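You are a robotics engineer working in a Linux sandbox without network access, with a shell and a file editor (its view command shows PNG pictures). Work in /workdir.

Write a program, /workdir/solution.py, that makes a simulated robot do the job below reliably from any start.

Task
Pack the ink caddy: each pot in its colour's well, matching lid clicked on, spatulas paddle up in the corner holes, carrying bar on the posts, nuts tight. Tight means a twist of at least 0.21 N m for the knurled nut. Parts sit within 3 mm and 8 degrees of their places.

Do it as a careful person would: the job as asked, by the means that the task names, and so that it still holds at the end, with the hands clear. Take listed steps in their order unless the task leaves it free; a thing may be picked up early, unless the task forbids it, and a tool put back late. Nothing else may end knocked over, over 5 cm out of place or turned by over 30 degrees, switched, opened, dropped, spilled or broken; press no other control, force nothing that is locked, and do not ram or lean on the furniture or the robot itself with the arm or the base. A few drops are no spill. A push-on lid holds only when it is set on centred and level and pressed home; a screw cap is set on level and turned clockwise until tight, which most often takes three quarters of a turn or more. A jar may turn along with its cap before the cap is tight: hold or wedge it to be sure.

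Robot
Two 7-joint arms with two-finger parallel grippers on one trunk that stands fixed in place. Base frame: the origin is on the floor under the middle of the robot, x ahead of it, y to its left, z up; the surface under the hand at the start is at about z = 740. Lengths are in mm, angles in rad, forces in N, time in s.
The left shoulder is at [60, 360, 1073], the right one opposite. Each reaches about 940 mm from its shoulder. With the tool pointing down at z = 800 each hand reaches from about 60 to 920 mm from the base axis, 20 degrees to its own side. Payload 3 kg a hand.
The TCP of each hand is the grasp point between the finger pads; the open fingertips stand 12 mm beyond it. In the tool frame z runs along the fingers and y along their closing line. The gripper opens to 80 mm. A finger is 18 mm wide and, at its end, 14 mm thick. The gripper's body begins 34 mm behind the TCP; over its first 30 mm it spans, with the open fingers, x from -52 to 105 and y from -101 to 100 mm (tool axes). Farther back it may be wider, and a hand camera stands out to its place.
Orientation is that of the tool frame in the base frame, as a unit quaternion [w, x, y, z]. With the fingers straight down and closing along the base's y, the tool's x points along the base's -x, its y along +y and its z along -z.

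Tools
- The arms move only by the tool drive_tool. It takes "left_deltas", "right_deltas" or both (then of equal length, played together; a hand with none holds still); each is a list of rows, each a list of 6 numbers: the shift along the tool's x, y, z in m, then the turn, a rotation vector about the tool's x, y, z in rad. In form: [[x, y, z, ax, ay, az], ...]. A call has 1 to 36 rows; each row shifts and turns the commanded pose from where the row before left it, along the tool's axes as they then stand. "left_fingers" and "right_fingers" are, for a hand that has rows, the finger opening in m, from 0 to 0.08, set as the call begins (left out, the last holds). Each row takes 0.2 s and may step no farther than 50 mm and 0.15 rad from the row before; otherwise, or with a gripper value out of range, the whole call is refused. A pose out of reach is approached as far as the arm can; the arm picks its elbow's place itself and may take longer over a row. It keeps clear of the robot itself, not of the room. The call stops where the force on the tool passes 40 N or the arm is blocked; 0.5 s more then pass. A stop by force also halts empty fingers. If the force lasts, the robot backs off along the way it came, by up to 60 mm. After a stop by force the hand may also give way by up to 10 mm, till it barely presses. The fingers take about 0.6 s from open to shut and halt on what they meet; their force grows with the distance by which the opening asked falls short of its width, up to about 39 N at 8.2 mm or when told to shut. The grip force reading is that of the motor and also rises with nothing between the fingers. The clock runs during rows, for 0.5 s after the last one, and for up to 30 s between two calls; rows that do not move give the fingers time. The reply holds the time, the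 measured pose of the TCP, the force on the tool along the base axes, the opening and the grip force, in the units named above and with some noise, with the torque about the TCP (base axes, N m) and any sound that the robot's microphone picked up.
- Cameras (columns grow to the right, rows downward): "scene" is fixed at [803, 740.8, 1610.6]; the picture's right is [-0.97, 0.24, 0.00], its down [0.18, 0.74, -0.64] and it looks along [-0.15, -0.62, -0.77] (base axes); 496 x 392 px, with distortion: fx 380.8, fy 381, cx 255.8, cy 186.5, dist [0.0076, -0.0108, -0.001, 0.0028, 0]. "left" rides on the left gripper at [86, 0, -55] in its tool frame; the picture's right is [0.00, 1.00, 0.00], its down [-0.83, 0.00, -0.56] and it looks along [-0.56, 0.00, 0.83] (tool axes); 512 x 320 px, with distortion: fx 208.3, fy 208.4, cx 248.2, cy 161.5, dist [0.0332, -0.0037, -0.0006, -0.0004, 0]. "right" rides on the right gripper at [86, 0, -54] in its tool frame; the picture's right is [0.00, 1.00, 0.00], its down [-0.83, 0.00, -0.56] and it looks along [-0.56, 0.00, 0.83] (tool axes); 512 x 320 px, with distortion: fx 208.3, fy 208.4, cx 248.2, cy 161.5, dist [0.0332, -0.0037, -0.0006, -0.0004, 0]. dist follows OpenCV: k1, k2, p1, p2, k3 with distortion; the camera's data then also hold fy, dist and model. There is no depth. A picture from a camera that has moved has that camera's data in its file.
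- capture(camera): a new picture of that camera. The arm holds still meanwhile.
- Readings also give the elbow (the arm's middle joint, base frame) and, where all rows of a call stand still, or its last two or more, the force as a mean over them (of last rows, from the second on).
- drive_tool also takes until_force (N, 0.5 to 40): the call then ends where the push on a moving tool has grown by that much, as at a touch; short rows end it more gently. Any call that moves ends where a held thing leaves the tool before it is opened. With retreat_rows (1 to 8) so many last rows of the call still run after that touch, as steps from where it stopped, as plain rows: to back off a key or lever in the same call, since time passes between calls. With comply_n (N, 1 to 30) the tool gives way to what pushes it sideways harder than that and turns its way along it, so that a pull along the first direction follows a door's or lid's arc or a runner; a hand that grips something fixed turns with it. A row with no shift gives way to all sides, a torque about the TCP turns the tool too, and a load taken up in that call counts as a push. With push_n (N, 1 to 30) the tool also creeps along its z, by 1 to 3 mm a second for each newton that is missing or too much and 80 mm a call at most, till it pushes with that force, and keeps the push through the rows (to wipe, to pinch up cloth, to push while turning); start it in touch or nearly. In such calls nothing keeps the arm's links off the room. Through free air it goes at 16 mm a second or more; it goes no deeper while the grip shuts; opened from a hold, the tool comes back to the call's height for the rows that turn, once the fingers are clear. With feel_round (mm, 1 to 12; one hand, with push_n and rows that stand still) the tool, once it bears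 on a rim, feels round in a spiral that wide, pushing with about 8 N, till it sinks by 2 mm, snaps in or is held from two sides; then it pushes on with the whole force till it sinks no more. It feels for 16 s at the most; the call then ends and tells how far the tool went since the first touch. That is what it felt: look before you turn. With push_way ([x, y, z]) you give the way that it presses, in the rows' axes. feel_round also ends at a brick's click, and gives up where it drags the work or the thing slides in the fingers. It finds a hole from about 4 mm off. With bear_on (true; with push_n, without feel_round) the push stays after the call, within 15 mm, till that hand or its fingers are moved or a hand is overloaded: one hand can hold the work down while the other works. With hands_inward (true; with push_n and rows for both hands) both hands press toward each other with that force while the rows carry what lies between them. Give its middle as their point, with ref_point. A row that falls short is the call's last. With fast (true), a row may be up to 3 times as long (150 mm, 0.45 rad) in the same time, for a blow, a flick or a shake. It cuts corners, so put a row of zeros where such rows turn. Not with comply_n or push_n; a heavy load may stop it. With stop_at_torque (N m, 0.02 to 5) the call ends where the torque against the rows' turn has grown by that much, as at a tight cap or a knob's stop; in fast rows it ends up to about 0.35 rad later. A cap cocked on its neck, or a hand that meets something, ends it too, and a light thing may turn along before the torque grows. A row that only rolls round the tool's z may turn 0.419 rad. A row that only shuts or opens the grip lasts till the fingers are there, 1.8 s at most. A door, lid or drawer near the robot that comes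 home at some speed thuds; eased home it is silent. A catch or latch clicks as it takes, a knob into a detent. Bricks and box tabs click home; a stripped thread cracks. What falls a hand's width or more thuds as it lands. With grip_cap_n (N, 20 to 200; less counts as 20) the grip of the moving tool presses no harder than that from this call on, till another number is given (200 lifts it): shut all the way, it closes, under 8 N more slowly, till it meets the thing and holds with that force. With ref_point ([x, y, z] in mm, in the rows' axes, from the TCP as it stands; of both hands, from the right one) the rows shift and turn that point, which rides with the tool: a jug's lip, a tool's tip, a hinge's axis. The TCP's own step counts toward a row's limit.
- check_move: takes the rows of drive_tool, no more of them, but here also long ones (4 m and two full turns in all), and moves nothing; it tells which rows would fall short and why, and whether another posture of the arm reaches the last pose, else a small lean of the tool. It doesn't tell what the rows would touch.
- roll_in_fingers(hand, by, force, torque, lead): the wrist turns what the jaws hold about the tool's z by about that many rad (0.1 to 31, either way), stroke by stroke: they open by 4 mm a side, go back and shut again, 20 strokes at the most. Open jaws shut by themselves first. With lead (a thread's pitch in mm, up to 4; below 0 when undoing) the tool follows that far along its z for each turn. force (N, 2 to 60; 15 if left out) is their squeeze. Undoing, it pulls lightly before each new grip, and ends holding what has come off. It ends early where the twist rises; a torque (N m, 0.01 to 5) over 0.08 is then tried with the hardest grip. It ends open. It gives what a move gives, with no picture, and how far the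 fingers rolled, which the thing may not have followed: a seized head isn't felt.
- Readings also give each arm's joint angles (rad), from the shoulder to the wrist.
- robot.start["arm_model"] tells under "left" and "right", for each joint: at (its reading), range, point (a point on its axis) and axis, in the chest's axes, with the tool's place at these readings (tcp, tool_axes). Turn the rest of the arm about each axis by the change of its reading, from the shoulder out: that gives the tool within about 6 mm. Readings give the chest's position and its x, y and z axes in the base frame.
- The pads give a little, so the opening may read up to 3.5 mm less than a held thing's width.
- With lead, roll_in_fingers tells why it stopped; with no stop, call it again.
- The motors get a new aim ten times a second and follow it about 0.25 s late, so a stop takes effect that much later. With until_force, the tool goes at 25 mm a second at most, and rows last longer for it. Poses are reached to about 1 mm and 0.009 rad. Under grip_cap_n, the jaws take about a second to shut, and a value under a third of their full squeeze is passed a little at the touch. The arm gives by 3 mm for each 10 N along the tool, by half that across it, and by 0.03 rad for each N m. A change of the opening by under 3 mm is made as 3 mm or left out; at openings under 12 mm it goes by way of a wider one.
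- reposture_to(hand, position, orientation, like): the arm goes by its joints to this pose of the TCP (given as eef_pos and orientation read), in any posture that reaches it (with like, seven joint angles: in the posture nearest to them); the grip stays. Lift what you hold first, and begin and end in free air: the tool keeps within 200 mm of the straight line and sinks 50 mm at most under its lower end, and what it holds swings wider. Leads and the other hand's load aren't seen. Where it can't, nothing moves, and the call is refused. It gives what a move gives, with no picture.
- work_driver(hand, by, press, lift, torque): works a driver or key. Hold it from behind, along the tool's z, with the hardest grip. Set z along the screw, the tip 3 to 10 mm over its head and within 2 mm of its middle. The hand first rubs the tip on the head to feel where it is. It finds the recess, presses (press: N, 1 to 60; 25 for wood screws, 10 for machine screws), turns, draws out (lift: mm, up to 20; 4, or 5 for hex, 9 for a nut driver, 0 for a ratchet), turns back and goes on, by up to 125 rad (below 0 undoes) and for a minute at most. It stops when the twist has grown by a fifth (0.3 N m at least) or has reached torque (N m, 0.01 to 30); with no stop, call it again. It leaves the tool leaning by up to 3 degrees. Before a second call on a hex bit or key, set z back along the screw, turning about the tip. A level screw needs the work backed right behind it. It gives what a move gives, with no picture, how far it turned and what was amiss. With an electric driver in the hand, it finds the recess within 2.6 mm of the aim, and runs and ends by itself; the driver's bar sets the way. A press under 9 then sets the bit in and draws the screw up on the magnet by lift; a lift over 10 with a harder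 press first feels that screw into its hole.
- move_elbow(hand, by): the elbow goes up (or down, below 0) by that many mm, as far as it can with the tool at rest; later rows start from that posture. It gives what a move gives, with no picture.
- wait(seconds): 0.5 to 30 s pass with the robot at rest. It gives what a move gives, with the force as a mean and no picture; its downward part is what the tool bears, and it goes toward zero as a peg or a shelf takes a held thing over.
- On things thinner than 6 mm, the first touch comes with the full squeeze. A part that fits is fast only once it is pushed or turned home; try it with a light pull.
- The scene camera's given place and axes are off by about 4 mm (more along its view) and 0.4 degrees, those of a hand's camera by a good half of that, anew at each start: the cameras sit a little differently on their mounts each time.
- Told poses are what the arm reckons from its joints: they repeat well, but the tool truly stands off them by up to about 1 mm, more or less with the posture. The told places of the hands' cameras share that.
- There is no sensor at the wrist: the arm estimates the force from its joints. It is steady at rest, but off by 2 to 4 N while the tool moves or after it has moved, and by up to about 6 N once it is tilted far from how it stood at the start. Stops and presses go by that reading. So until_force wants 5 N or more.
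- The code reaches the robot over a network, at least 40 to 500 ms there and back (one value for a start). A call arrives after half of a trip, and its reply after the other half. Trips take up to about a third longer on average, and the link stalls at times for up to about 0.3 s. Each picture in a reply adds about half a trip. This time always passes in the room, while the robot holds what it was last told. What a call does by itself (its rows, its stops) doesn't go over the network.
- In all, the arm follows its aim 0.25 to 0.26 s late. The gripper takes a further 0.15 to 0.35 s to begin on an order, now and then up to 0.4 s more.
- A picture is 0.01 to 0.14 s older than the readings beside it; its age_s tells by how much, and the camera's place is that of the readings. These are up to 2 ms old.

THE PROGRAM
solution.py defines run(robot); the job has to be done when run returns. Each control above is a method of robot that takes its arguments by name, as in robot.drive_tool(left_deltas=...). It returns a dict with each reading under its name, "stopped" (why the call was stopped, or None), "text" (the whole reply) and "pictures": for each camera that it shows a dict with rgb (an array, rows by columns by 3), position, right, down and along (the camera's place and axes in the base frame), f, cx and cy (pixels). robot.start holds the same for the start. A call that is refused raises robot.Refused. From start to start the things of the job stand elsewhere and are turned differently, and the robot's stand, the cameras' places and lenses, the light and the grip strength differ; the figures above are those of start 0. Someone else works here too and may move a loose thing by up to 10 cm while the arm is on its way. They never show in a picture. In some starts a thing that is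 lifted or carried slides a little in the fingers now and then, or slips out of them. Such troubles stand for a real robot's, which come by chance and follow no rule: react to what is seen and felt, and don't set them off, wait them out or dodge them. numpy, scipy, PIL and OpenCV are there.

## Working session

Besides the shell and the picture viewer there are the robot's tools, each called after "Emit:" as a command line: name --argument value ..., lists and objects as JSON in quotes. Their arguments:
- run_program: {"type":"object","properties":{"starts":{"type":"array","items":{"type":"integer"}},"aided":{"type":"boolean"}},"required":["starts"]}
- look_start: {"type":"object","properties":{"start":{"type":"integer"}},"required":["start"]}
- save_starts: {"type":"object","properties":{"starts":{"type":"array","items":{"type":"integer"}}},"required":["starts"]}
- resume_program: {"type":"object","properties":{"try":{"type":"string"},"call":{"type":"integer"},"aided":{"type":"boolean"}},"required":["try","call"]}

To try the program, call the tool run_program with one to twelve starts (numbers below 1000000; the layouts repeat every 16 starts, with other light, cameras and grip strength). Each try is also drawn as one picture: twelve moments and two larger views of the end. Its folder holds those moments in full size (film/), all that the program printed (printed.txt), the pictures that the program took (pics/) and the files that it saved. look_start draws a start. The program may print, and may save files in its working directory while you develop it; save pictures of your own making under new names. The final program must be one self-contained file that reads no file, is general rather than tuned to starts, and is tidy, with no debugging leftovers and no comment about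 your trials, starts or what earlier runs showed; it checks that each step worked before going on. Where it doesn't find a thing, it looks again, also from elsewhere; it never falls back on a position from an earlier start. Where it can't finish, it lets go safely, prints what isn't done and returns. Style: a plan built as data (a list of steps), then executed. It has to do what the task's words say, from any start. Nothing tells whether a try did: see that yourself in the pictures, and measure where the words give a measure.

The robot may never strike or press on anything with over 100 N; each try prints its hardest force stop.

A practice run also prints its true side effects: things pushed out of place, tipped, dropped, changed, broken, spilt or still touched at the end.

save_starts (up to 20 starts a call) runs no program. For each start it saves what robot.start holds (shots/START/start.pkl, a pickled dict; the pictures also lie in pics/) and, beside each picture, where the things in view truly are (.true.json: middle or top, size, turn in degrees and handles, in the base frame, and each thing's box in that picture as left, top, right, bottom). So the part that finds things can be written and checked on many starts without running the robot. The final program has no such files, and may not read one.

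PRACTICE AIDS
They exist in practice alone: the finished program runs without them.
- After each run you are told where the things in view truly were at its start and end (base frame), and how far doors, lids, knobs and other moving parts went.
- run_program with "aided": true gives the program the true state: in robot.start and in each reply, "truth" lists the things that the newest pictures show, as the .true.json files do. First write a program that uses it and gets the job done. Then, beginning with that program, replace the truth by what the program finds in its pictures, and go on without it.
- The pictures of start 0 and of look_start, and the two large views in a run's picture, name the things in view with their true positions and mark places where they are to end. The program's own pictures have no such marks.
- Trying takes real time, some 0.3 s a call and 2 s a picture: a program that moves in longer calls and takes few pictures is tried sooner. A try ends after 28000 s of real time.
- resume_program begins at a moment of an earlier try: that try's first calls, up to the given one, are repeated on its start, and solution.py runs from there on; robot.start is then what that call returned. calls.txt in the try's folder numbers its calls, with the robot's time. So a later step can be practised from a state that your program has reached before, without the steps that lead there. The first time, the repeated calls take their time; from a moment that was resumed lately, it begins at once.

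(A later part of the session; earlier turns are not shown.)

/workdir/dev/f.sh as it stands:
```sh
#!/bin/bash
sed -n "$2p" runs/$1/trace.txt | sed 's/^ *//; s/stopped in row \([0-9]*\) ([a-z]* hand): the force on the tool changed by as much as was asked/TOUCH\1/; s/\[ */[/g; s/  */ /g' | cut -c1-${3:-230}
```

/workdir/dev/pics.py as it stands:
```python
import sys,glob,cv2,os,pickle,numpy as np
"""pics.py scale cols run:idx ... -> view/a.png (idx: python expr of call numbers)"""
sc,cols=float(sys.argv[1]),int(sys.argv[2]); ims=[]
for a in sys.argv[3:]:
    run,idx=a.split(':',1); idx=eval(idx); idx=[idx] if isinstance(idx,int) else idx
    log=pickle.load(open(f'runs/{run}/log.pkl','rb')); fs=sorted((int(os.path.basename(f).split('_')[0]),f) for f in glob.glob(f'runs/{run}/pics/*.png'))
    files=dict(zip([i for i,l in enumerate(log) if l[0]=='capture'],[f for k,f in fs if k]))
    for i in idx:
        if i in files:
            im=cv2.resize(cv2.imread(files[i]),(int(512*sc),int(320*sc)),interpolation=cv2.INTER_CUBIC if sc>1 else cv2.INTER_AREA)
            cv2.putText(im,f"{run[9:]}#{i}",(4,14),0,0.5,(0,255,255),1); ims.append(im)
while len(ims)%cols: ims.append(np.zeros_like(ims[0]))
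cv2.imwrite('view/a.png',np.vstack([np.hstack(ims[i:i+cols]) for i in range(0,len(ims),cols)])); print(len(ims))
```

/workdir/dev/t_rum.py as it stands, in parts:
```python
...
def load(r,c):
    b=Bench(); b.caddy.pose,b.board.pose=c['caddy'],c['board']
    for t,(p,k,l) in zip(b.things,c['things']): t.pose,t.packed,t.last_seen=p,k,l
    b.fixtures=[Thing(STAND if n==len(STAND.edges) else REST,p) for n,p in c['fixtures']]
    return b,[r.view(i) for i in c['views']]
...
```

```bash
cd /workdir && python3 - <<'E'
import pickle,glob,numpy as np
for f in sorted(glob.glob('runs/01[12]_*/log.pkl')):
    log=pickle.load(open(f,'rb')); s=f.split('/')[1]
    for h in('left','right'):
        J=np.array([r[h+'_joint angles'] for n,k,r in log if h+'_joint angles' in r and n!='capture']); a=np.abs(J[:,2])
        s+=f" | {h[0]} j1 {J[:,0].min():.1f}..{J[:,0].max():.1f} j3 {J[:,2].min():.1f}..{J[:,2].max():.1f} >1.2:{(a>1.2).sum():3d}"
    print(s, sum('out of reach' in r['text'] for n,k,r in log))
log=pickle.load(open('runs/012_start111/log.pkl','rb'))
print([ (j['range']) for j in log[0][2]['arm_model']['left']['joints']] if 'joints' in log[0][2]['arm_model']['left'] else log[0][2]['arm_model']['left']['range'])
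E
```

```text
011_start100 | l j1 -0.9..2.8 j3 -2.1..0.9 >1.2: 50 | r j1 -0.6..2.8 j3 -2.0..0.6 >1.2: 52 0
011_start101 | l j1 -0.7..0.6 j3 -0.3..1.2 >1.2:  0 | r j1 -0.3..0.6 j3 -0.2..0.8 >1.2:  0 0
011_start102 | l j1 -2.6..0.4 j3 -0.4..2.6 >1.2:114 | r j1 -0.5..0.5 j3 -0.3..0.9 >1.2:  0 0
011_start103 | l j1 -0.9..0.8 j3 -0.4..1.0 >1.2:  0 | r j1 -0.6..0.3 j3 -0.0..0.9 >1.2:  0 0
011_start104 | l j1 -2.6..0.2 j3 -0.3..2.6 >1.2: 69 | r j1 -0.4..1.6 j3 -0.9..0.8 >1.2:  0 0
011_start105 | l j1 -2.4..0.3 j3 -0.3..2.8 >1.2: 88 | r j1 -0.4..0.9 j3 -1.0..0.8 >1.2:  0 0
011_start106 | l j1 -0.9..0.6 j3 -0.3..0.8 >1.2:  0 | r j1 -0.2..0.9 j3 -0.5..0.4 >1.2:  0 0
011_start107 | l j1 -0.9..0.6 j3 -0.3..0.9 >1.2:  0 | r j1 -0.6..1.4 j3 -0.9..0.7 >1.2:  0 0
011_start108 | l j1 -0.6..0.9 j3 -0.8..0.9 >1.2:  0 | r j1 -0.4..2.9 j3 -2.2..0.8 >1.2:130 27
011_start109 | l j1 -0.8..0.7 j3 -0.3..1.0 >1.2:  0 | r j1 -0.3..0.6 j3 -0.4..0.8 >1.2:  0 0
011_start110 | l j1 -1.2..0.2 j3 -0.2..1.1 >1.2:  0 | r j1 -0.1..1.0 j3 -0.8..0.5 >1.2:  0 0
011_start2 | l j1 -2.6..0.3 j3 -0.3..2.4 >1.2:109 | r j1 -0.2..0.6 j3 -0.3..0.7 >1.2:  0 0
012_start111 | l j1 -2.6..0.5 j3 -0.3..2.7 >1.2:248 | r j1 -2.5..0.6 j3 -0.2..2.4 >1.2:135 22
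012_start112 | l j1 -2.6..1.0 j3 -0.3..2.6 >1.2:295 | r j1 -2.6..0.5 j3 -0.4..2.2 >1.2:213 0
012_start113 | l j1 -2.5..0.3 j3 -0.3..2.4 >1.2:145 | r j1 -0.2..0.8 j3 -0.7..0.7 >1.2:  0 0
012_start114 | l j1 -2.7..0.7 j3 -0.5..2.9 >1.2:  9 | r j1 -2.6..0.7 j3 -0.5..2.9 >1.2:110 4
012_start115 | l j1 -2.6..0.2 j3 -0.3..2.4 >1.2:319 | r j1 -0.7..0.6 j3 -0.2..1.0 >1.2:  0 0
012_start116 | l j1 -2.8..0.2 j3 -0.4..2.4 >1.2:832 | r j1 -2.6..0.5 j3 -0.4..2.9 >1.2: 48 65
012_start117 | l j1 -2.6..0.5 j3 -0.3..2.6 >1.2:229 | r j1 -0.9..1.0 j3 -0.8..1.2 >1.2:  0 0
012_start118 | l j1 -2.3..0.3 j3 -0.3..2.5 >1.2:103 | r j1 -0.6..2.9 j3 -2.0..0.9 >1.2:542 69
012_start119 | l j1 -1.3..0.6 j3 -0.3..1.6 >1.2:  8 | r j1 -0.7..0.7 j3 -0.3..1.1 >1.2:  0 0
012_start120 | l j1 -2.5..0.2 j3 -0.3..2.6 >1.2:255 | r j1 -1.5..0.5 j3 -0.4..1.9 >1.2: 37 9
[[-2.86234, 2.86234], [-1.72788, 1.72788], [-2.86234, 2.86234], [0.10472, 3.03687], [-2.86234, 2.86234], [-0.57596, 3.12414], [-3.64774, 2.07694]]
```

```bash
cd /workdir && dev/f.sh 012_start116 2068,2100 130 | grep -v 'capture' | head -24; grep -n 'LOST' runs/012_start117/trace.txt | sed -n '4,12p'; python3 dev/pics.py 1 3 012_start116:[1283,1288,1290]
```

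```text
#1273 t2524 r n13 [677.9 -337.8 918.8 y-87.7 t5.8] F[-0.5, -0.2, -1.7] o80.0 fingers=0.08 
pinned spatula [678.2 -337.9 752.6 y0.9 t0.3] 0.63/t0
hunted []
#1275 t2528 r n13 [677.8 -338.0 918.3 y0.8 t0.3] F[-0.4, -0.8, -2.2] o39.1 fingers=0.039 
measure spatula [677.7 -337.9 752.5 y-2.1 t0.3] d[-0.5 0. -0.1] s0.66 n98
pick spatula right cost 1.9 (0, 0, 97) (0, 0, 0) [677.9 -337.4 854.5 y-2.1 t0.3]
#1277 t2529 r n1 [676.9 -338.4 903.5 y-1.9 t0.3] F[-0.4, -0.3, -0.9] o27.1 fingers=0.027 
#1278 t2532 r n12 [677.0 -338.2 854.9 y-1.9 t0.3] F[-0.3, 1.4, -0.6] o27.1 force=7 
#1279 t2534 r n1 [677.0 -338.3 855.0 y-1.9 t0.3] F[-0.3, 1.4, -0.6] o18.1 n=60 fingers=0 
set_down [-62.0 -136.0 6.0 y0.0 t0.0]
#1280 t2537 r n14 [689.5 -25.4 893.8 y0.1 t0.3] F[-1.5, -1.0, -1.5] o18.1 
#1281 t2538 r n1 [689.5 -24.5 891.0 y0.1 t0.4] F[-1.3, -0.9, -1.3] o18.1 force=12 
grip spatula d[0.2 0.1 0.3] r[-0.1 -0.1 -0. ] foot[0.1 0.1 103.3] s 0.58 0.60 0.61 0.53 71
caddy False [764.7 126.7 752.0 y-0.2 t0.0] s0.26 n293
!! TROUBLE the caddy is not where it was
recover
#1283 t2539 r n1 [689.7 -24.7 890.7 y0.1 t0.4] F[-1.3, -1.4, -1.2] o18.1 
#1284 t2541 r n35 [690.1 -25.2 879.0 y0.1 t0.4] F[0.0, 0.5, -0.3] o18.1 force=7 TOUCH6
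!! LOST spatula [690.6 -24.5 776.6 y-0.1 t0.3]
#1285 t2543 r n1 [690.1 -25.2 879.0 y0.1 t0.4] F[0.2, 0.6, -1.0] o23.1 fingers=0.0231 
#1286 t2544 r n3 [690.2 -25.2 910.5 y0.1 t0.4] F[-1.4, 0.3, -2.4] o23.1 
== seat spatula None
hunt ['spatula']
#1287 t2546 r n5 [689.0 -25.4 991.7 y-27.2 t5.8] F[0.4, -1.1, -1.5] o79.8 fingers=0.08 
296:!! LOST yellow pot [553.5 345.0 860.7 y90.0 t0.0]
415:!! LOST red lid [696.1 183.9 877.0 y59.8 t0.4]
512:!! LOST red lid [621.2 -203.7 750.7 y-8.2 t5.8]
543:!! LOST red lid [733.9 -119.4 750.6 y0.0 t0.0]
611:!! LOST red lid [733.9 -118.7 752.0 y0.0 t0.0]
853:!! LOST yellow lid [744.5 -152.1 820.8 y13.3 t0.1]
1015:!! LOST spatula [582.4 -106.9 788.0 y-0.3 t0.1]
1103:!! LOST spatula [578.9 360.4 788.6 y-0.3 t0.0]
1195:!! LOST spatula [286.7 345.6 716.1 y20.1 t90.1]
3
```

View /workdir/view/a.png

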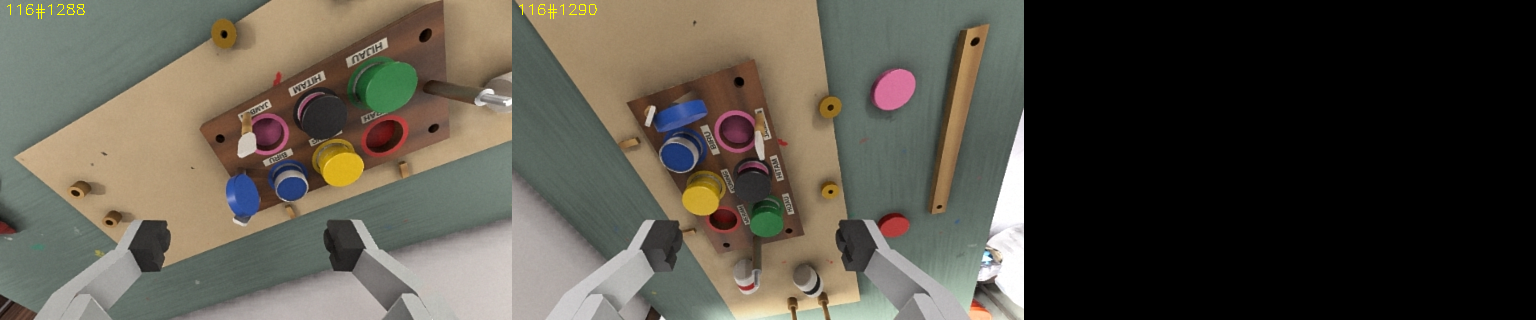

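```bash
cd /workdir && wc -l src/*.py && cat src/a_core.py
```

```text
  441 src/a_core.py
  172 src/b_arm.py
  359 src/c_sight.py
  550 src/d_job.py
 1522 total
"""Pack the ink caddy: pots, lids, spatulas, carrying bar and nuts.

Lengths are in mm and angles in rad. A pose is a 4 x 4 matrix in the base frame. Every thing
has an edge model that is fitted to the hand cameras' pictures, before it is gripped, while it
is held over its place and after it is let go.
"""
from collections import namedtuple
from contextlib import suppress
from itertools import product

import cv2
import numpy as np
from scipy.ndimage import maximum_filter, minimum_filter
from scipy.optimize import least_squares, linear_sum_assignment
from scipy.spatial.transform import Rotation

DEG = np.pi / 180
UP = np.array([0.0, 0.0, 1.0])
inverse = np.linalg.inv
norm = np.linalg.norm


class Trouble(Exception):
    """A step did not work out."""


class Impasse(Exception):
    """It is useless or unsafe to go on."""


# ---------------------------------------------------------------- poses

def pose(at=(0, 0, 0), turn=(0, 0, 0)):
    result = np.eye(4)
    result[:3, :3] = Rotation.from_rotvec(turn).as_matrix()
    result[:3, 3] = at
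    return result


def upright(x, y, z, yaw=0.0):
    return pose((x, y, z), (0, 0, yaw))


def raised(frame, height):
    return pose((0, 0, height)) @ frame


def apply(frame, points):
    return np.asarray(points) @ frame[:3, :3].T + frame[:3, 3]


def turn_of(frame):
    return Rotation.from_matrix(frame[:3, :3]).as_rotvec()


def yaw_of(frame):
    return np.arctan2(frame[1, 0] - frame[0, 1], frame[0, 0] + frame[1, 1])


def tilt_of(frame):
    return np.arccos(np.clip(frame[2, 2], -1, 1))


def apart(one, other):
    return norm(one[:2, 3] - other[:2, 3])


def wrap(angle, period=2 * np.pi):
    return (angle + period / 2) % period - period / 2


def unit(vectors):
    return vectors / (norm(vectors, axis=-1, keepdims=True) + 1e-9)


# ---------------------------------------------------------------- shapes

Solid = namedtuple("Solid", "centre half round")


class Shape:
    """Upright boxes and cylinders with the edges that a camera sees on them."""

    def __init__(self):
        self.solids, self.bores = [], []
        self.edges = np.zeros((0, 4, 3))  # point, tangent and the normals of its two faces

    def add_edges(self, *parts):
        self.edges = np.vstack([self.edges, np.stack(np.broadcast_arrays(*parts), axis=1)])
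        return self

    def ring(self, radius, z, at=(0, 0), face=1, wall=False):
        angles = np.linspace(0, 2 * np.pi, int(16 + radius), endpoint=False)
        out = np.column_stack([np.cos(angles), np.sin(angles), 0 * angles])
        return self.add_edges(radius * out + (*at, z), np.cross(UP, out), face * UP, wall * out)

    def cylinder(self, radius, low, high, at=(0, 0), rims=(-1, 1)):
        half = np.array([radius, radius, (high - low) / 2])
        self.solids.append(Solid(np.array([*at, (low + high) / 2]), half, True))
        for face in rims:
            self.ring(radius, high if face > 0 else low, at, face, wall=True)
        return self

    def bore(self, radius, floor, at=(0, 0)):
        self.bores.append(Shape().cylinder(radius, floor, floor + 30, at))
        return self

    def prism(self, profile, half_x, spacing=8):
        """A convex profile, anticlockwise in y and z, drawn out along x."""
        across = np.array([1.0, 0, 0])
        corners = np.insert(np.array(profile, float), 0, 0, axis=1)
        sides = np.roll(corners, -1, axis=0) - corners
        normals = unit(np.cross(sides, across))

        def line(start, way, *faces):
            count = max(2, int(norm(way) / spacing))
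            self.add_edges(start + (np.arange(count)[:, None] + 0.5) / count * way, unit(way), *faces)

        for corner, side, normal, before in zip(corners, sides, normals, np.roll(normals, 1, axis=0)):
            line(corner - half_x * across, 2 * half_x * across, normal, before)
            for face in (across, -across):
                line(corner + half_x * face, side, normal, face)
        return self

    def block(self, half_x, half_y, low, high, at=(0, 0)):
        half = np.array([half_x, half_y, (high - low) / 2])
        self.solids.append(Solid(np.array([*at, (low + high) / 2]), half, False))
        return self

    def box(self, half_x, half_y, height):
        profile = [(-half_y, 0), (half_y, 0), (half_y, height), (-half_y, height)]
        return self.block(half_x, half_y, 0, height).prism(profile, half_x)

    def outline(self, eye):
        """Points and tangents of the edges seen from the eye, all in the shape's frame."""
        sight = unit(eye - self.edges[:, 0])
        facing = np.einsum("ijk,ik->ij", self.edges[:, 2:], sight).max(axis=1) > 0.05
        points, tangents = [self.edges[facing, 0]], [self.edges[facing, 1]]
        for centre, half, is_round in self.solids:
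            way = (eye - centre)[:2]
            if is_round and norm(way) > 1.5 * half[0]:
                heights = np.linspace(-0.8, 0.8, 2 + int(half[2] / 2.5))[:, None] * half[2] * UP
                for side in (-1, 1):
                    angle = np.arctan2(way[1], way[0]) + side * np.arccos(half[0] / norm(way))
                    points.append(centre + heights + half * (np.cos(angle), np.sin(angle), 0))
                    tangents.append(np.tile(UP, (len(heights), 1)))
        points, tangents = np.vstack(points), np.vstack(tangents)
        seen = ~self.hides(points, eye, -0.5)
        return points[seen], tangents[seen]

    def hides(self, points, eye, grown):
        """Whether the lines from the points to the eye pass through the shape."""
        hidden = np.zeros(len(points), bool)
        way = eye - points + 1e-7
        for centre, half, is_round in self.solids:
            start, size = points - centre, half + grown
            ends = np.sort([(-size - start) / way, (size - start) / way], axis=0)
            first, last = ends[0].max(axis=1).clip(0), ends[1].min(axis=1).clip(None, 1)
            hit = first < last
            if is_round:
                nearest = -(start * way)[:, :2].sum(axis=1) / (way[:, :2] ** 2).sum(axis=1)
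                nearest = np.clip(nearest, first, last)[:, None]
                hit &= norm((start + nearest * way)[:, :2], axis=1) < size[0]
            hidden |= hit
        return hidden

    def distance(self, points):
        """Distance of points from the shape, below zero inside it."""
        result = np.full(points.shape[:-1], np.inf)
        for centre, half, is_round in self.solids:
            out = np.abs(points - centre) - half
            if is_round:
                out[..., 0] = norm((points - centre)[..., :2], axis=-1) - half[0]
                out = out[..., ::2]
            result = np.minimum(result, norm(out.clip(0), axis=-1) + out.max(axis=-1).clip(None, 0))
        return result

    def top(self):
        """The edges that face upward."""
        return self.edges[self.edges[:, 2:, 2].max(axis=1) > 0.5]


TABLE_Z = 740.0
BOARD_HALF, BOARD_HEIGHT = (165.0, 450.0), 12.0
BOARD_Z = TABLE_Z + BOARD_HEIGHT
DECK, FLOOR, SHOULDER, STUD_TIP = 24.0, 6.0, 92.0, 114.0  # heights in the caddy
WELLS = [(x, y) for x in (-36.0, 44.0) for y in (-74.0, 0.0, 74.0)]
HOLES = [(x, y) for x in (-62.0, 62.0) for y in (-136.0, 136.0)]
POSTS = [(0.0, 136.0), (0.0, -136.0)]


def caddy_shape():
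    shape = Shape().box(88, 155, DECK)
    for well in WELLS:
        shape.ring(31.5, DECK, well).ring(25, DECK, well).bore(25, FLOOR, well)
    for hole in HOLES:
        shape.ring(6.8, DECK, hole).bore(6.8, FLOOR, hole)
    for post in POSTS:
        shape.cylinder(8, DECK, SHOULDER, post, rims=(1,))
        shape.cylinder(4, SHOULDER, STUD_TIP, post, rims=())
    return shape


def spatula_shape():
    profile = [(4.5, 70), (9, 82), (9, 112), (6, 116), (-6, 116), (-9, 112), (-9, 82), (-4.5, 70)]
    handle = Shape().cylinder(6, 1, 68, rims=(-1,))
    return handle.block(2, 4.5, 68, 116).block(2, 9, 82, 112).prism(profile, 2, spacing=2)


CADDY = caddy_shape()
BOARD = Shape().box(*BOARD_HALF, BOARD_HEIGHT)
POT = (Shape().cylinder(24, 1, 49.4, rims=(-1,)).ring(23.5, 50, wall=True).ring(22, 50)
       .ring(24.2, 20.3, face=0, wall=True).ring(24.2, 35.3, face=0, wall=True))
LID = Shape().cylinder(27, 0.4, 12.6)
NUT = Shape().cylinder(14.8, 5, 16).cylinder(9, 0, 5, rims=(-1,)).ring(4.1, 16).ring(4.1, 0, face=-1)
REST = Shape().box(15, 6, 8)
STAND = Shape().cylinder(12.5, 0, 18).bore(6.8, 0)
SPATULA = spatula_shape()
BAR = Shape().box(12, 152, 11).ring(5, 11, POSTS[0]).ring(5, 11, POSTS[1])


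# ---------------------------------------------------------------- pictures

def edge_field(colours):
    """The directions of a picture's edges, as vectors of the doubled angle."""
    tone = cv2.GaussianBlur(np.log(colours + 30), (0, 0), 0.7)
    down, right = np.gradient(tone, axis=(0, 1))
    doubled = np.dstack([(right ** 2 - down ** 2).sum(axis=2), (-2 * down * right).sum(axis=2)])
    return doubled / ((down ** 2 + right ** 2).sum(axis=2, keepdims=True) + 0.002)


class View:
    """A picture with its camera; mount corrects the camera's told pose."""

    def __init__(self, picture, mount=np.eye(4)):
        self.told = pose(picture["position"])
        axes = np.column_stack([picture["right"], picture["down"], picture["along"]])
        self.told[:3, :3] = Rotation.from_matrix(axes).as_matrix()
        self.focal = np.array([picture["f"], picture.get("fy", picture["f"])])
        self.centre = np.array([picture["cx"], picture["cy"]])
        self.dist = picture.get("dist", [0] * 5)
        self.rgb = np.asarray(picture["rgb"], np.float32)
        self.free = np.zeros(self.rgb.shape[:2], np.float32)
        self.free[4:-4, 4:-4] = 1
        self.field = edge_field(self.rgb)
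        self.haze = cv2.GaussianBlur(self.field, (0, 0), 1.3)
        self.set_mount(mount)

    def set_mount(self, mount):
        self.camera = self.told @ mount
        self.eye = self.camera[:3, 3]

    def pixels(self, points):
        local = (points - self.eye) @ self.camera[:3, :3]
        depth = np.maximum(local[..., 2], 1e-3)
        x, y = (local[..., 0] / depth).clip(-5, 5), (local[..., 1] / depth).clip(-5, 5)
        k1, k2, p1, p2, k3 = self.dist
        r2 = np.minimum(x * x + y * y, 3)
        gain = 1 + r2 * (k1 + r2 * (k2 + r2 * k3))
        bent = [x * gain + 2 * p1 * x * y + p2 * (r2 + 2 * x * x),
                y * gain + 2 * p2 * x * y + p1 * (r2 + 2 * y * y)]
        return np.stack(bent, axis=-1) * self.focal + self.centre

    def cover(self, points, margin):
        """Marks the part of the picture that these points enclose as hidden."""
        hull = cv2.convexHull(np.round(self.pixels(points)).astype(np.int32))
        cv2.fillConvexPoly(self.free, hull, 0)
        cv2.polylines(self.free, [hull], True, 0, 2 * margin)

    @staticmethod
    def sample(image, pixels, method=cv2.INTER_LINEAR):
        grid = pixels.reshape(len(pixels), -1, 2).astype(np.float32)
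        return cv2.remap(image, grid, None, method).reshape(pixels.shape[:-1] + image.shape[2:])

    def shows(self, points, others=()):
        """Which of the points are in the picture and not hidden by the other things."""
        if not len(points):
            return np.zeros(0, bool)
        seen = self.sample(self.free, self.pixels(points)) > 0.99
        for other in others:
            back = inverse(other.pose)
            seen &= ~other.shape.hides(apply(back, points), apply(back, self.eye), other.halo)
        return seen

    def outline(self, shape, frame, others=()):
        points, tangents = shape.outline(apply(inverse(frame), self.eye))
        points, tangents = apply(frame, points), tangents @ frame[:3, :3].T
        seen = self.shows(points, others)
        return points[seen], tangents[seen]

    def accord(self, field, points, tangents, shifts):
        """For each shift of the model points, how well they follow the field's edges, in sum."""
        right, down = unit(self.pixels(points + 0.3 * tangents) - self.pixels(points)).T
        doubled = np.column_stack([down ** 2 - right ** 2, 2 * down * right])
        return np.tensordot(self.sample(field, self.pixels(points + shifts[:, None])), doubled)

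    def find_edges(self, points, tangents, reach):
        """For model points: the picture's normal, how far along it an edge lies, how clear it is."""
        pixels = self.pixels(points)
        along = unit(self.pixels(points + 0.3 * tangents) - pixels)
        normal = along[:, ::-1] * (1, -1)
        steps = np.arange(-reach - 1, reach + 1.01, 0.5)
        grid = (pixels[:, None, None] + steps[:, None, None] * normal[:, None, None]
                + np.array([-1.2, 0, 1.2])[:, None] * along[:, None, None])
        patch = self.sample(self.rgb, grid, cv2.INTER_CUBIC)
        profile = patch.mean(axis=2)
        slope = norm(profile[:, 2:] - profile[:, :-2], axis=2)
        askew = norm(patch[:, 2:-2, 2] - patch[:, 2:-2, 0], axis=2) / 2.4
        before, here, after, steps = slope[:, :-2], slope[:, 1:-1], slope[:, 2:], steps[2:-2]
        contrast = (here - 1.5 * askew).clip(0) / (profile[:, 2:-2].mean(axis=2) + 40)
        clear = contrast / (contrast + 0.04) * ((here >= before) & (here > after))
        best = np.arange(len(points)), (clear * np.exp(-0.5 * (steps / reach) ** 2)).argmax(axis=1)
        bend = np.minimum(before[best] - 2 * here[best] + after[best], -1e-6)
        offset = steps[best[1]] + 0.25 * np.clip((before[best] - after[best]) / bend, -1, 1)
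        return normal, offset, clear[best]


Fit = namedtuple("Fit", "pose support count")


def fit(shape, guess, views, leeway, others=(), axes=None, reaches=(4, 3, 2, 1.5, 1.5)):
    """Moves a shape from a guess until its edges lie on the pictures' edges.

    leeway says how far it may be expected to shift along and turn about the axes.
    """
    axes = pose(guess[:3, 3]) if axes is None else axes
    leeway, change = np.array(leeway, float), np.zeros(6)
    frame, agreement = guess, np.zeros(0)
    for reach in reaches:
        rows, offsets, weights = [], [], []
        for view in views:
            points, tangents = view.outline(shape, frame, others)
            if len(points) < 6:
                continue
            normal, offset, clear = view.find_edges(points, tangents, reach)
            moved = view.pixels(points[:, None] + 0.1 * axes[:3, :3].T) - view.pixels(points)[:, None]
            slope = np.einsum("ijk,ik->ij", moved, normal) / 0.1
            rows.append(np.hstack([slope, np.cross(apply(inverse(axes), points), slope)]) * leeway)
            offsets.append(offset)
            weights.append(clear)
        if not rows:
            return Fit(guess, 0.0, 0)
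        rows, offsets, weights = np.vstack(rows), np.hstack(offsets), np.hstack(weights)
        step = np.zeros(6)
        for width in (0.7, 0.5, 0.35, 0.3):
            trust = weights / (1 + ((offsets - rows @ step) / (width * reach)) ** 2) ** 2
            step = np.linalg.solve(rows.T * trust @ rows + np.eye(6), rows.T * trust @ offsets - change)
        change += step
        frame = axes @ pose(*np.split(change * leeway, 2)) @ inverse(axes) @ guess
        agreement = weights * np.exp(-0.5 * ((offsets - rows @ step) / 0.7) ** 2)
    return Fit(frame, agreement.sum() / (len(agreement) + 4), len(agreement))


def lattice(*spans):
    """All shifts along x, y and z, each given as (how far, in what steps)."""
    ticks = [np.arange(-far, far + 0.01, step) for far, step in spans]
    return np.stack(np.meshgrid(*ticks), axis=-1).reshape(-1, 3)


def search(shape, guesses, shifts, views, others=(), count=2):
    """The shifted guesses that agree best with the pictures' edges."""
    ranked = []
    for guess in guesses:
        total, seen = np.zeros(len(shifts)), 4
        for view in views:
            points, tangents = view.outline(shape, guess, others)
            if len(points):
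                total, seen = total + view.accord(view.field, points, tangents, shifts), seen + len(points)
        ranked.append((total.max() / seen, pose(shifts[total.argmax()]) @ guess))
    return [frame for _, frame in sorted(ranked, key=lambda entry: -entry[0])[:count]]


def sweep(shape, frame, shifts, views, count=32):
    """Roughly, how well a shape agrees with the pictures at each of many far-flung shifts."""
    total = 0
    for view in views:
        points, tangents = shape.outline(apply(inverse(frame), view.eye))
        some = np.linspace(0, len(points) - 1, count).astype(int)
        total += view.accord(view.haze, apply(frame, points[some]), tangents[some] @ frame[:3, :3].T, shifts)
    return total / (count * len(views))


class Chart:
    """Pictures laid onto level planes, to search an area for outlines."""

    def __init__(self, views, middle, half, cell=1.5):
        self.views, self.cell = views, cell
        ticks = [np.arange(m - h, m + h, cell) for m, h in zip(middle, half)]
        self.grid = np.stack(np.meshgrid(*ticks, indexing="ij"), axis=-1)
        self.fields = {}

    def layers(self, z):
        """For each picture its colours on the plane and how much they count."""
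        points = np.dstack([self.grid, np.full(self.grid.shape[:2], z)])
        for view in self.views:
            pixels = view.pixels(points)
            free = cv2.erode(view.sample(view.free, pixels), np.ones((3, 3))) > 0.99
            sharp = (view.eye[2] - z) / norm(points - view.eye, axis=2) ** 3 * view.focal.prod()
            yield view.sample(view.rgb, pixels), (free * sharp.clip(0, 1)).astype(np.float32)

    def field(self, z):
        if z not in self.fields:
            total, weight = 0, 0.02
            for colours, counts in self.layers(z):
                total = total + counts[..., None] * edge_field(colours)
                weight = weight + counts[..., None]
            self.fields[z] = (total / weight).astype(np.float32)
        return self.fields[z]

    def peaks(self, score, count, spacing):
        tops = np.argwhere(score == maximum_filter(score, 2 * int(spacing / self.cell) + 1))
        return [tuple(top) for top in tops[np.argsort(-score[tuple(tops.T)])[:count]]]

    def ochre_spots(self, z, radius, count):
        """Places at this height that look more ochre than their surroundings."""
        total, weight = 0, 0.02
        for colours, counts in self.layers(z):
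            tone = np.log(colours + 10)
            total = total + counts * (tone[..., :2].mean(axis=2) - tone[..., 2]).clip(0.2, 1.0)
            weight = weight + counts
        fine, wide = (cv2.GaussianBlur(total / weight, (0, 0), size * radius / self.cell)
                      for size in (0.4, 1.2))
        return [self.grid[top] for top in self.peaks(fine - wide, count, 15) if (fine - wide)[top] > 0.05]

    def match(self, edges, z, count=1, yaws=(0.0,), spacing=12):
        """The poses, with their feet at z, at which these edges fit best, and how well."""
        half = int(norm(edges[:, 0, :2], axis=1).max() / self.cell) + 2
        scores = np.zeros((len(yaws),) + self.grid.shape[:2], np.float32)
        for score, yaw in zip(scores, yaws):
            for height in np.unique(edges[:, 0, 2]):
                level = edges[edges[:, 0, 2] == height]
                cells = np.round(apply(upright(0, 0, 0, yaw), level[:, 0])[:, :2] / self.cell)
                angle = 2 * (np.arctan2(level[:, 1, 1], level[:, 1, 0]) + yaw)
                for channel, wave in enumerate((np.cos, np.sin)):
                    kernel = np.zeros((2 * half + 1, 2 * half + 1), np.float32)
                    np.add.at(kernel, tuple(cells.astype(int).T + half), wave(angle) / len(edges))
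                    score += cv2.filter2D(self.field(z + height)[..., channel], -1, kernel,
                                          borderType=cv2.BORDER_CONSTANT)
        best, which = scores.max(axis=0), scores.argmax(axis=0)
        return [(upright(*self.grid[top], z, yaws[which[top]]), best[top])
                for top in self.peaks(best, count, spacing)]
```

```bash
cd /workdir && cat src/b_arm.py
```

```text
# ---------------------------------------------------------------- arms

FINGERS_DOWN = np.diag([-1.0, 1.0, -1.0, 1.0])
WRIST_REACH = 712.0
TRAVEL_Z = BOARD_Z + 160


def tool_pose(at, yaw, lean=0.0, roll=0.0):
    """The tool pointing down; a lean above zero tips its camera's side up."""
    return upright(*at, yaw) @ pose(turn=(roll, 0, 0)) @ pose(turn=(0, lean, 0)) @ FINGERS_DOWN


def heading(tool):
    return yaw_of(tool @ FINGERS_DOWN)


def slab(x_from, x_to, y_from, y_to, z):
    ticks = [np.linspace(a, b, 2 + int(abs(b - a) / 7)) for a, b in ((x_from, x_to), (y_from, y_to))]
    return np.stack(np.meshgrid(*ticks, z), axis=-1).reshape(-1, 3)


def finger_points(opening):
    """Points on the finger at the tool's +y."""
    levels = ((12, 9, 14), (-9, 9, 15), (-20, 10, 21), (-30, 11, 27))
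    return np.vstack([slab(-x, x, opening / 2, opening / 2 + y, z) for z, x, y in levels])


HAND_BODY = np.vstack([slab(-12, 12, -90, 90, -34), slab(-17, 17, -101, 101, -50),
                       slab(-52, -20, -27, 27, -46), slab(72, 108, -24, 24, -50),
                       slab(20, 108, -24, 24, -70), slab(-24, 24, -101, 101, -80),
                       slab(-55, 55, -55, 55, -100)])


def hand_points(opening):
    finger = finger_points(opening)
    return np.vstack([finger, finger * (1, -1, 1), HAND_BODY])


class Arm:
    """One arm with its gripper and camera.

    lens is the camera's told pose on the tool; offset shifts the readings so that they agree
    with the newest picture.
    """

    def __init__(self, robot, side):
        self.robot, self.side = robot, side
        self.outward = 1 if side == "left" else -1
        start = robot.start
        self.shoulder = np.add(start["chest position"], start["arm_model"][side]["point"][0])
        self.mount, self.lens, self.offset = np.eye(4), None, np.zeros(3)
        self.clicked = self.emptied = False
        self.read(start)
        self.resting = tool_pose((400, 560 * self.outward, 1050), 30 * DEG * self.outward)

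    def read(self, reply):
        w, x, y, z = reply[f"{self.side}_orientation"]
        turn = Rotation.from_quat([x, y, z, w]).as_rotvec()
        self.tool = pose(reply[f"{self.side}_eef_pos"] + self.offset, turn)
        self.opening = reply[f"{self.side}_opening"]
        self.clicked |= "snap" in reply["text"] or "click" in reply["text"]
        self.emptied |= "left the tool" in reply["text"]
        return reply

    def look(self):
        view = View(self.robot.capture(camera=self.side)["pictures"][self.side], self.mount)
        if self.lens is not None:
            change = (view.told @ inverse(self.lens) - self.tool)[:3, 3]
            self.tool, self.offset = pose(change) @ self.tool, self.offset + change
        for way in (1, -1):
            finger = finger_points(self.opening) * (1, way, 1)
            view.cover(apply(self.tool, finger), 3)
            view.cover(apply(self.tool, np.vstack([finger[-8:], finger[-8:] + (10, 0, -15)])), 6)
        return view

    def bearing(self, at):
        return np.arctan2(at[1] - self.shoulder[1], at[0] - self.shoulder[0])

    def twist(self, tool):
        """The wrist's roll from the middle of its range."""
        return wrap(heading(tool) - self.bearing(tool[:3, 3]) + 45 * DEG * self.outward)

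    def spare_reach(self, tool):
        """By how much the arm could reach farther, below zero where it can't take this pose."""
        axis = tool[:3, 2]
        flange = tool[:3, 3] - 207 * axis - self.shoulder
        wrist = flange - 88 * unit(flange - (flange @ axis) * axis)
        return min(WRIST_REACH - norm(wrist), 3 * (150 - abs(self.twist(tool)) / DEG))

    def between(self, start, end, fractions):
        """Poses on the straight way, with the wrist rolling the way round that it can."""
        turn = (self.twist(end) + self.bearing(end[:3, 3])
                - self.twist(start) - self.bearing(start[:3, 3]))
        change = wrap(heading(end) - heading(start))
        change += 2 * np.pi * np.round((turn - change) / (2 * np.pi))
        leans = [turn_of(upright(0, 0, 0, -heading(tool)) @ tool @ FINGERS_DOWN) for tool in (start, end)]
        return [upright(*(start[:3, 3] * (1 - f) + end[:3, 3] * f), heading(start) + change * f)
                @ pose(turn=leans[0] * (1 - f) + leans[1] * f) @ FINGERS_DOWN for f in fractions]

    def drive(self, *goals, step=48.0, opening=None, **options):
        """Moves straight through the goals, halting at each; returns the last reply."""
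        path = [self.tool]
        for goal in goals:
            halfway = self.between(path[-1], goal, [0.5])[0]
            turn = 2 * norm(turn_of(inverse(path[-1]) @ halfway))
            count = int(max(norm(goal[:3, 3] - path[-1][:3, 3]) / step, turn / 0.135)) + 1
            strides = np.cumsum([0.5] + [1] * (count - 1) + [0.5] if count > 1 else [1])
            path += self.between(path[-1], goal, strides / count) + [goal]
        moves = [inverse(a) @ b for a, b in zip(path, path[1:-1])]
        rows = [np.round([*m[:3, 3] / 1000, *turn_of(m)], 7).tolist() for m in moves] or [[0.0] * 6]
        if opening is not None:
            options[f"{self.side}_fingers"] = float(min(opening, 80)) / 1000
        for first in range(0, len(rows), 36):
            options[f"{self.side}_deltas"] = rows[first:first + 36]
            reply = self.read(self.robot.drive_tool(**options))
            if reply["stopped"]:
                break
        return reply

    def move(self, *goals, within=2.5, **options):
        """Moves through the goals and makes sure that the tool ends at the last one."""
        for _ in range(3):
            reply = self.drive(*goals, **options)
            if reply["stopped"]:
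                raise Trouble(f"the {self.side} arm was stopped: {reply['stopped']}")
            error = inverse(self.tool) @ goals[-1]
            if norm(error[:3, 3]) < within and norm(turn_of(error)) < 0.012 * within:
                return
            goals, options = goals[-1:], {}
        if norm(error[:3, 3]) > within + 2 or norm(turn_of(error)) > 0.05:
            raise Trouble(f"the {self.side} arm does not reach its pose")

    def travel(self, goal, height=TRAVEL_Z, within=2.5, **options):
        """Goes up to the height, across, and down to the goal with a feel for what is in the way."""
        rise, fall = height - self.tool[2, 3], height - goal[2, 3]
        over = raised(goal, max(fall, 0))
        self.move(*[raised(self.tool, rise)] * bool(rise > 1), over, within=10 if fall > 1 else within,
                  **options)
        if fall > 1:
            self.move(goal, within=within, step=10, until_force=12)

    def lower(self, depth, force=7.0, step=4.5):
        """Goes straight down; returns whether it touched something on the way."""
        return bool(self.drive(raised(self.tool, -depth), step=step, until_force=force)["stopped"])

    def feel_round(self, radius):
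        """Presses down and circles until what the hand holds sinks in."""
        self.drive(push_n=9, feel_round=radius, push_way=(-UP @ self.tool[:3, :3]).tolist())

    def shut(self):
        self.drive(opening=0, grip_cap_n=60)
        self.emptied = False

    def roll(self, by, **options):
        """Turns what the fingers hold; returns how far, and why that stopped early if it did."""
        reply = self.read(self.robot.roll_in_fingers(hand=self.side, by=by, **options))
        return reply["fingers rolled"], reply["stopped"] or ""

    def park(self):
        if apart(self.tool, self.resting) > 20:
            self.travel(self.resting, within=10)

    def viewpoint(self, target, twist, distance):
        """A pose within reach from which the camera has the target in the middle of its view."""
        target = np.array(target, float)
        outward = (target - self.shoulder) * (1, 1, 0)
        way = unit(distance * UP - unit(outward) * max(0, norm(outward) - 720))
        yaw = self.bearing(target) + twist - 45 * DEG * self.outward
        tilt = unit(np.cross(UP, way)) * np.arccos(min(way[2], 1))
        return pose(target + way * distance / way[2], tilt) @ tool_pose((0, 0, 0), yaw, 6 * DEG)
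```

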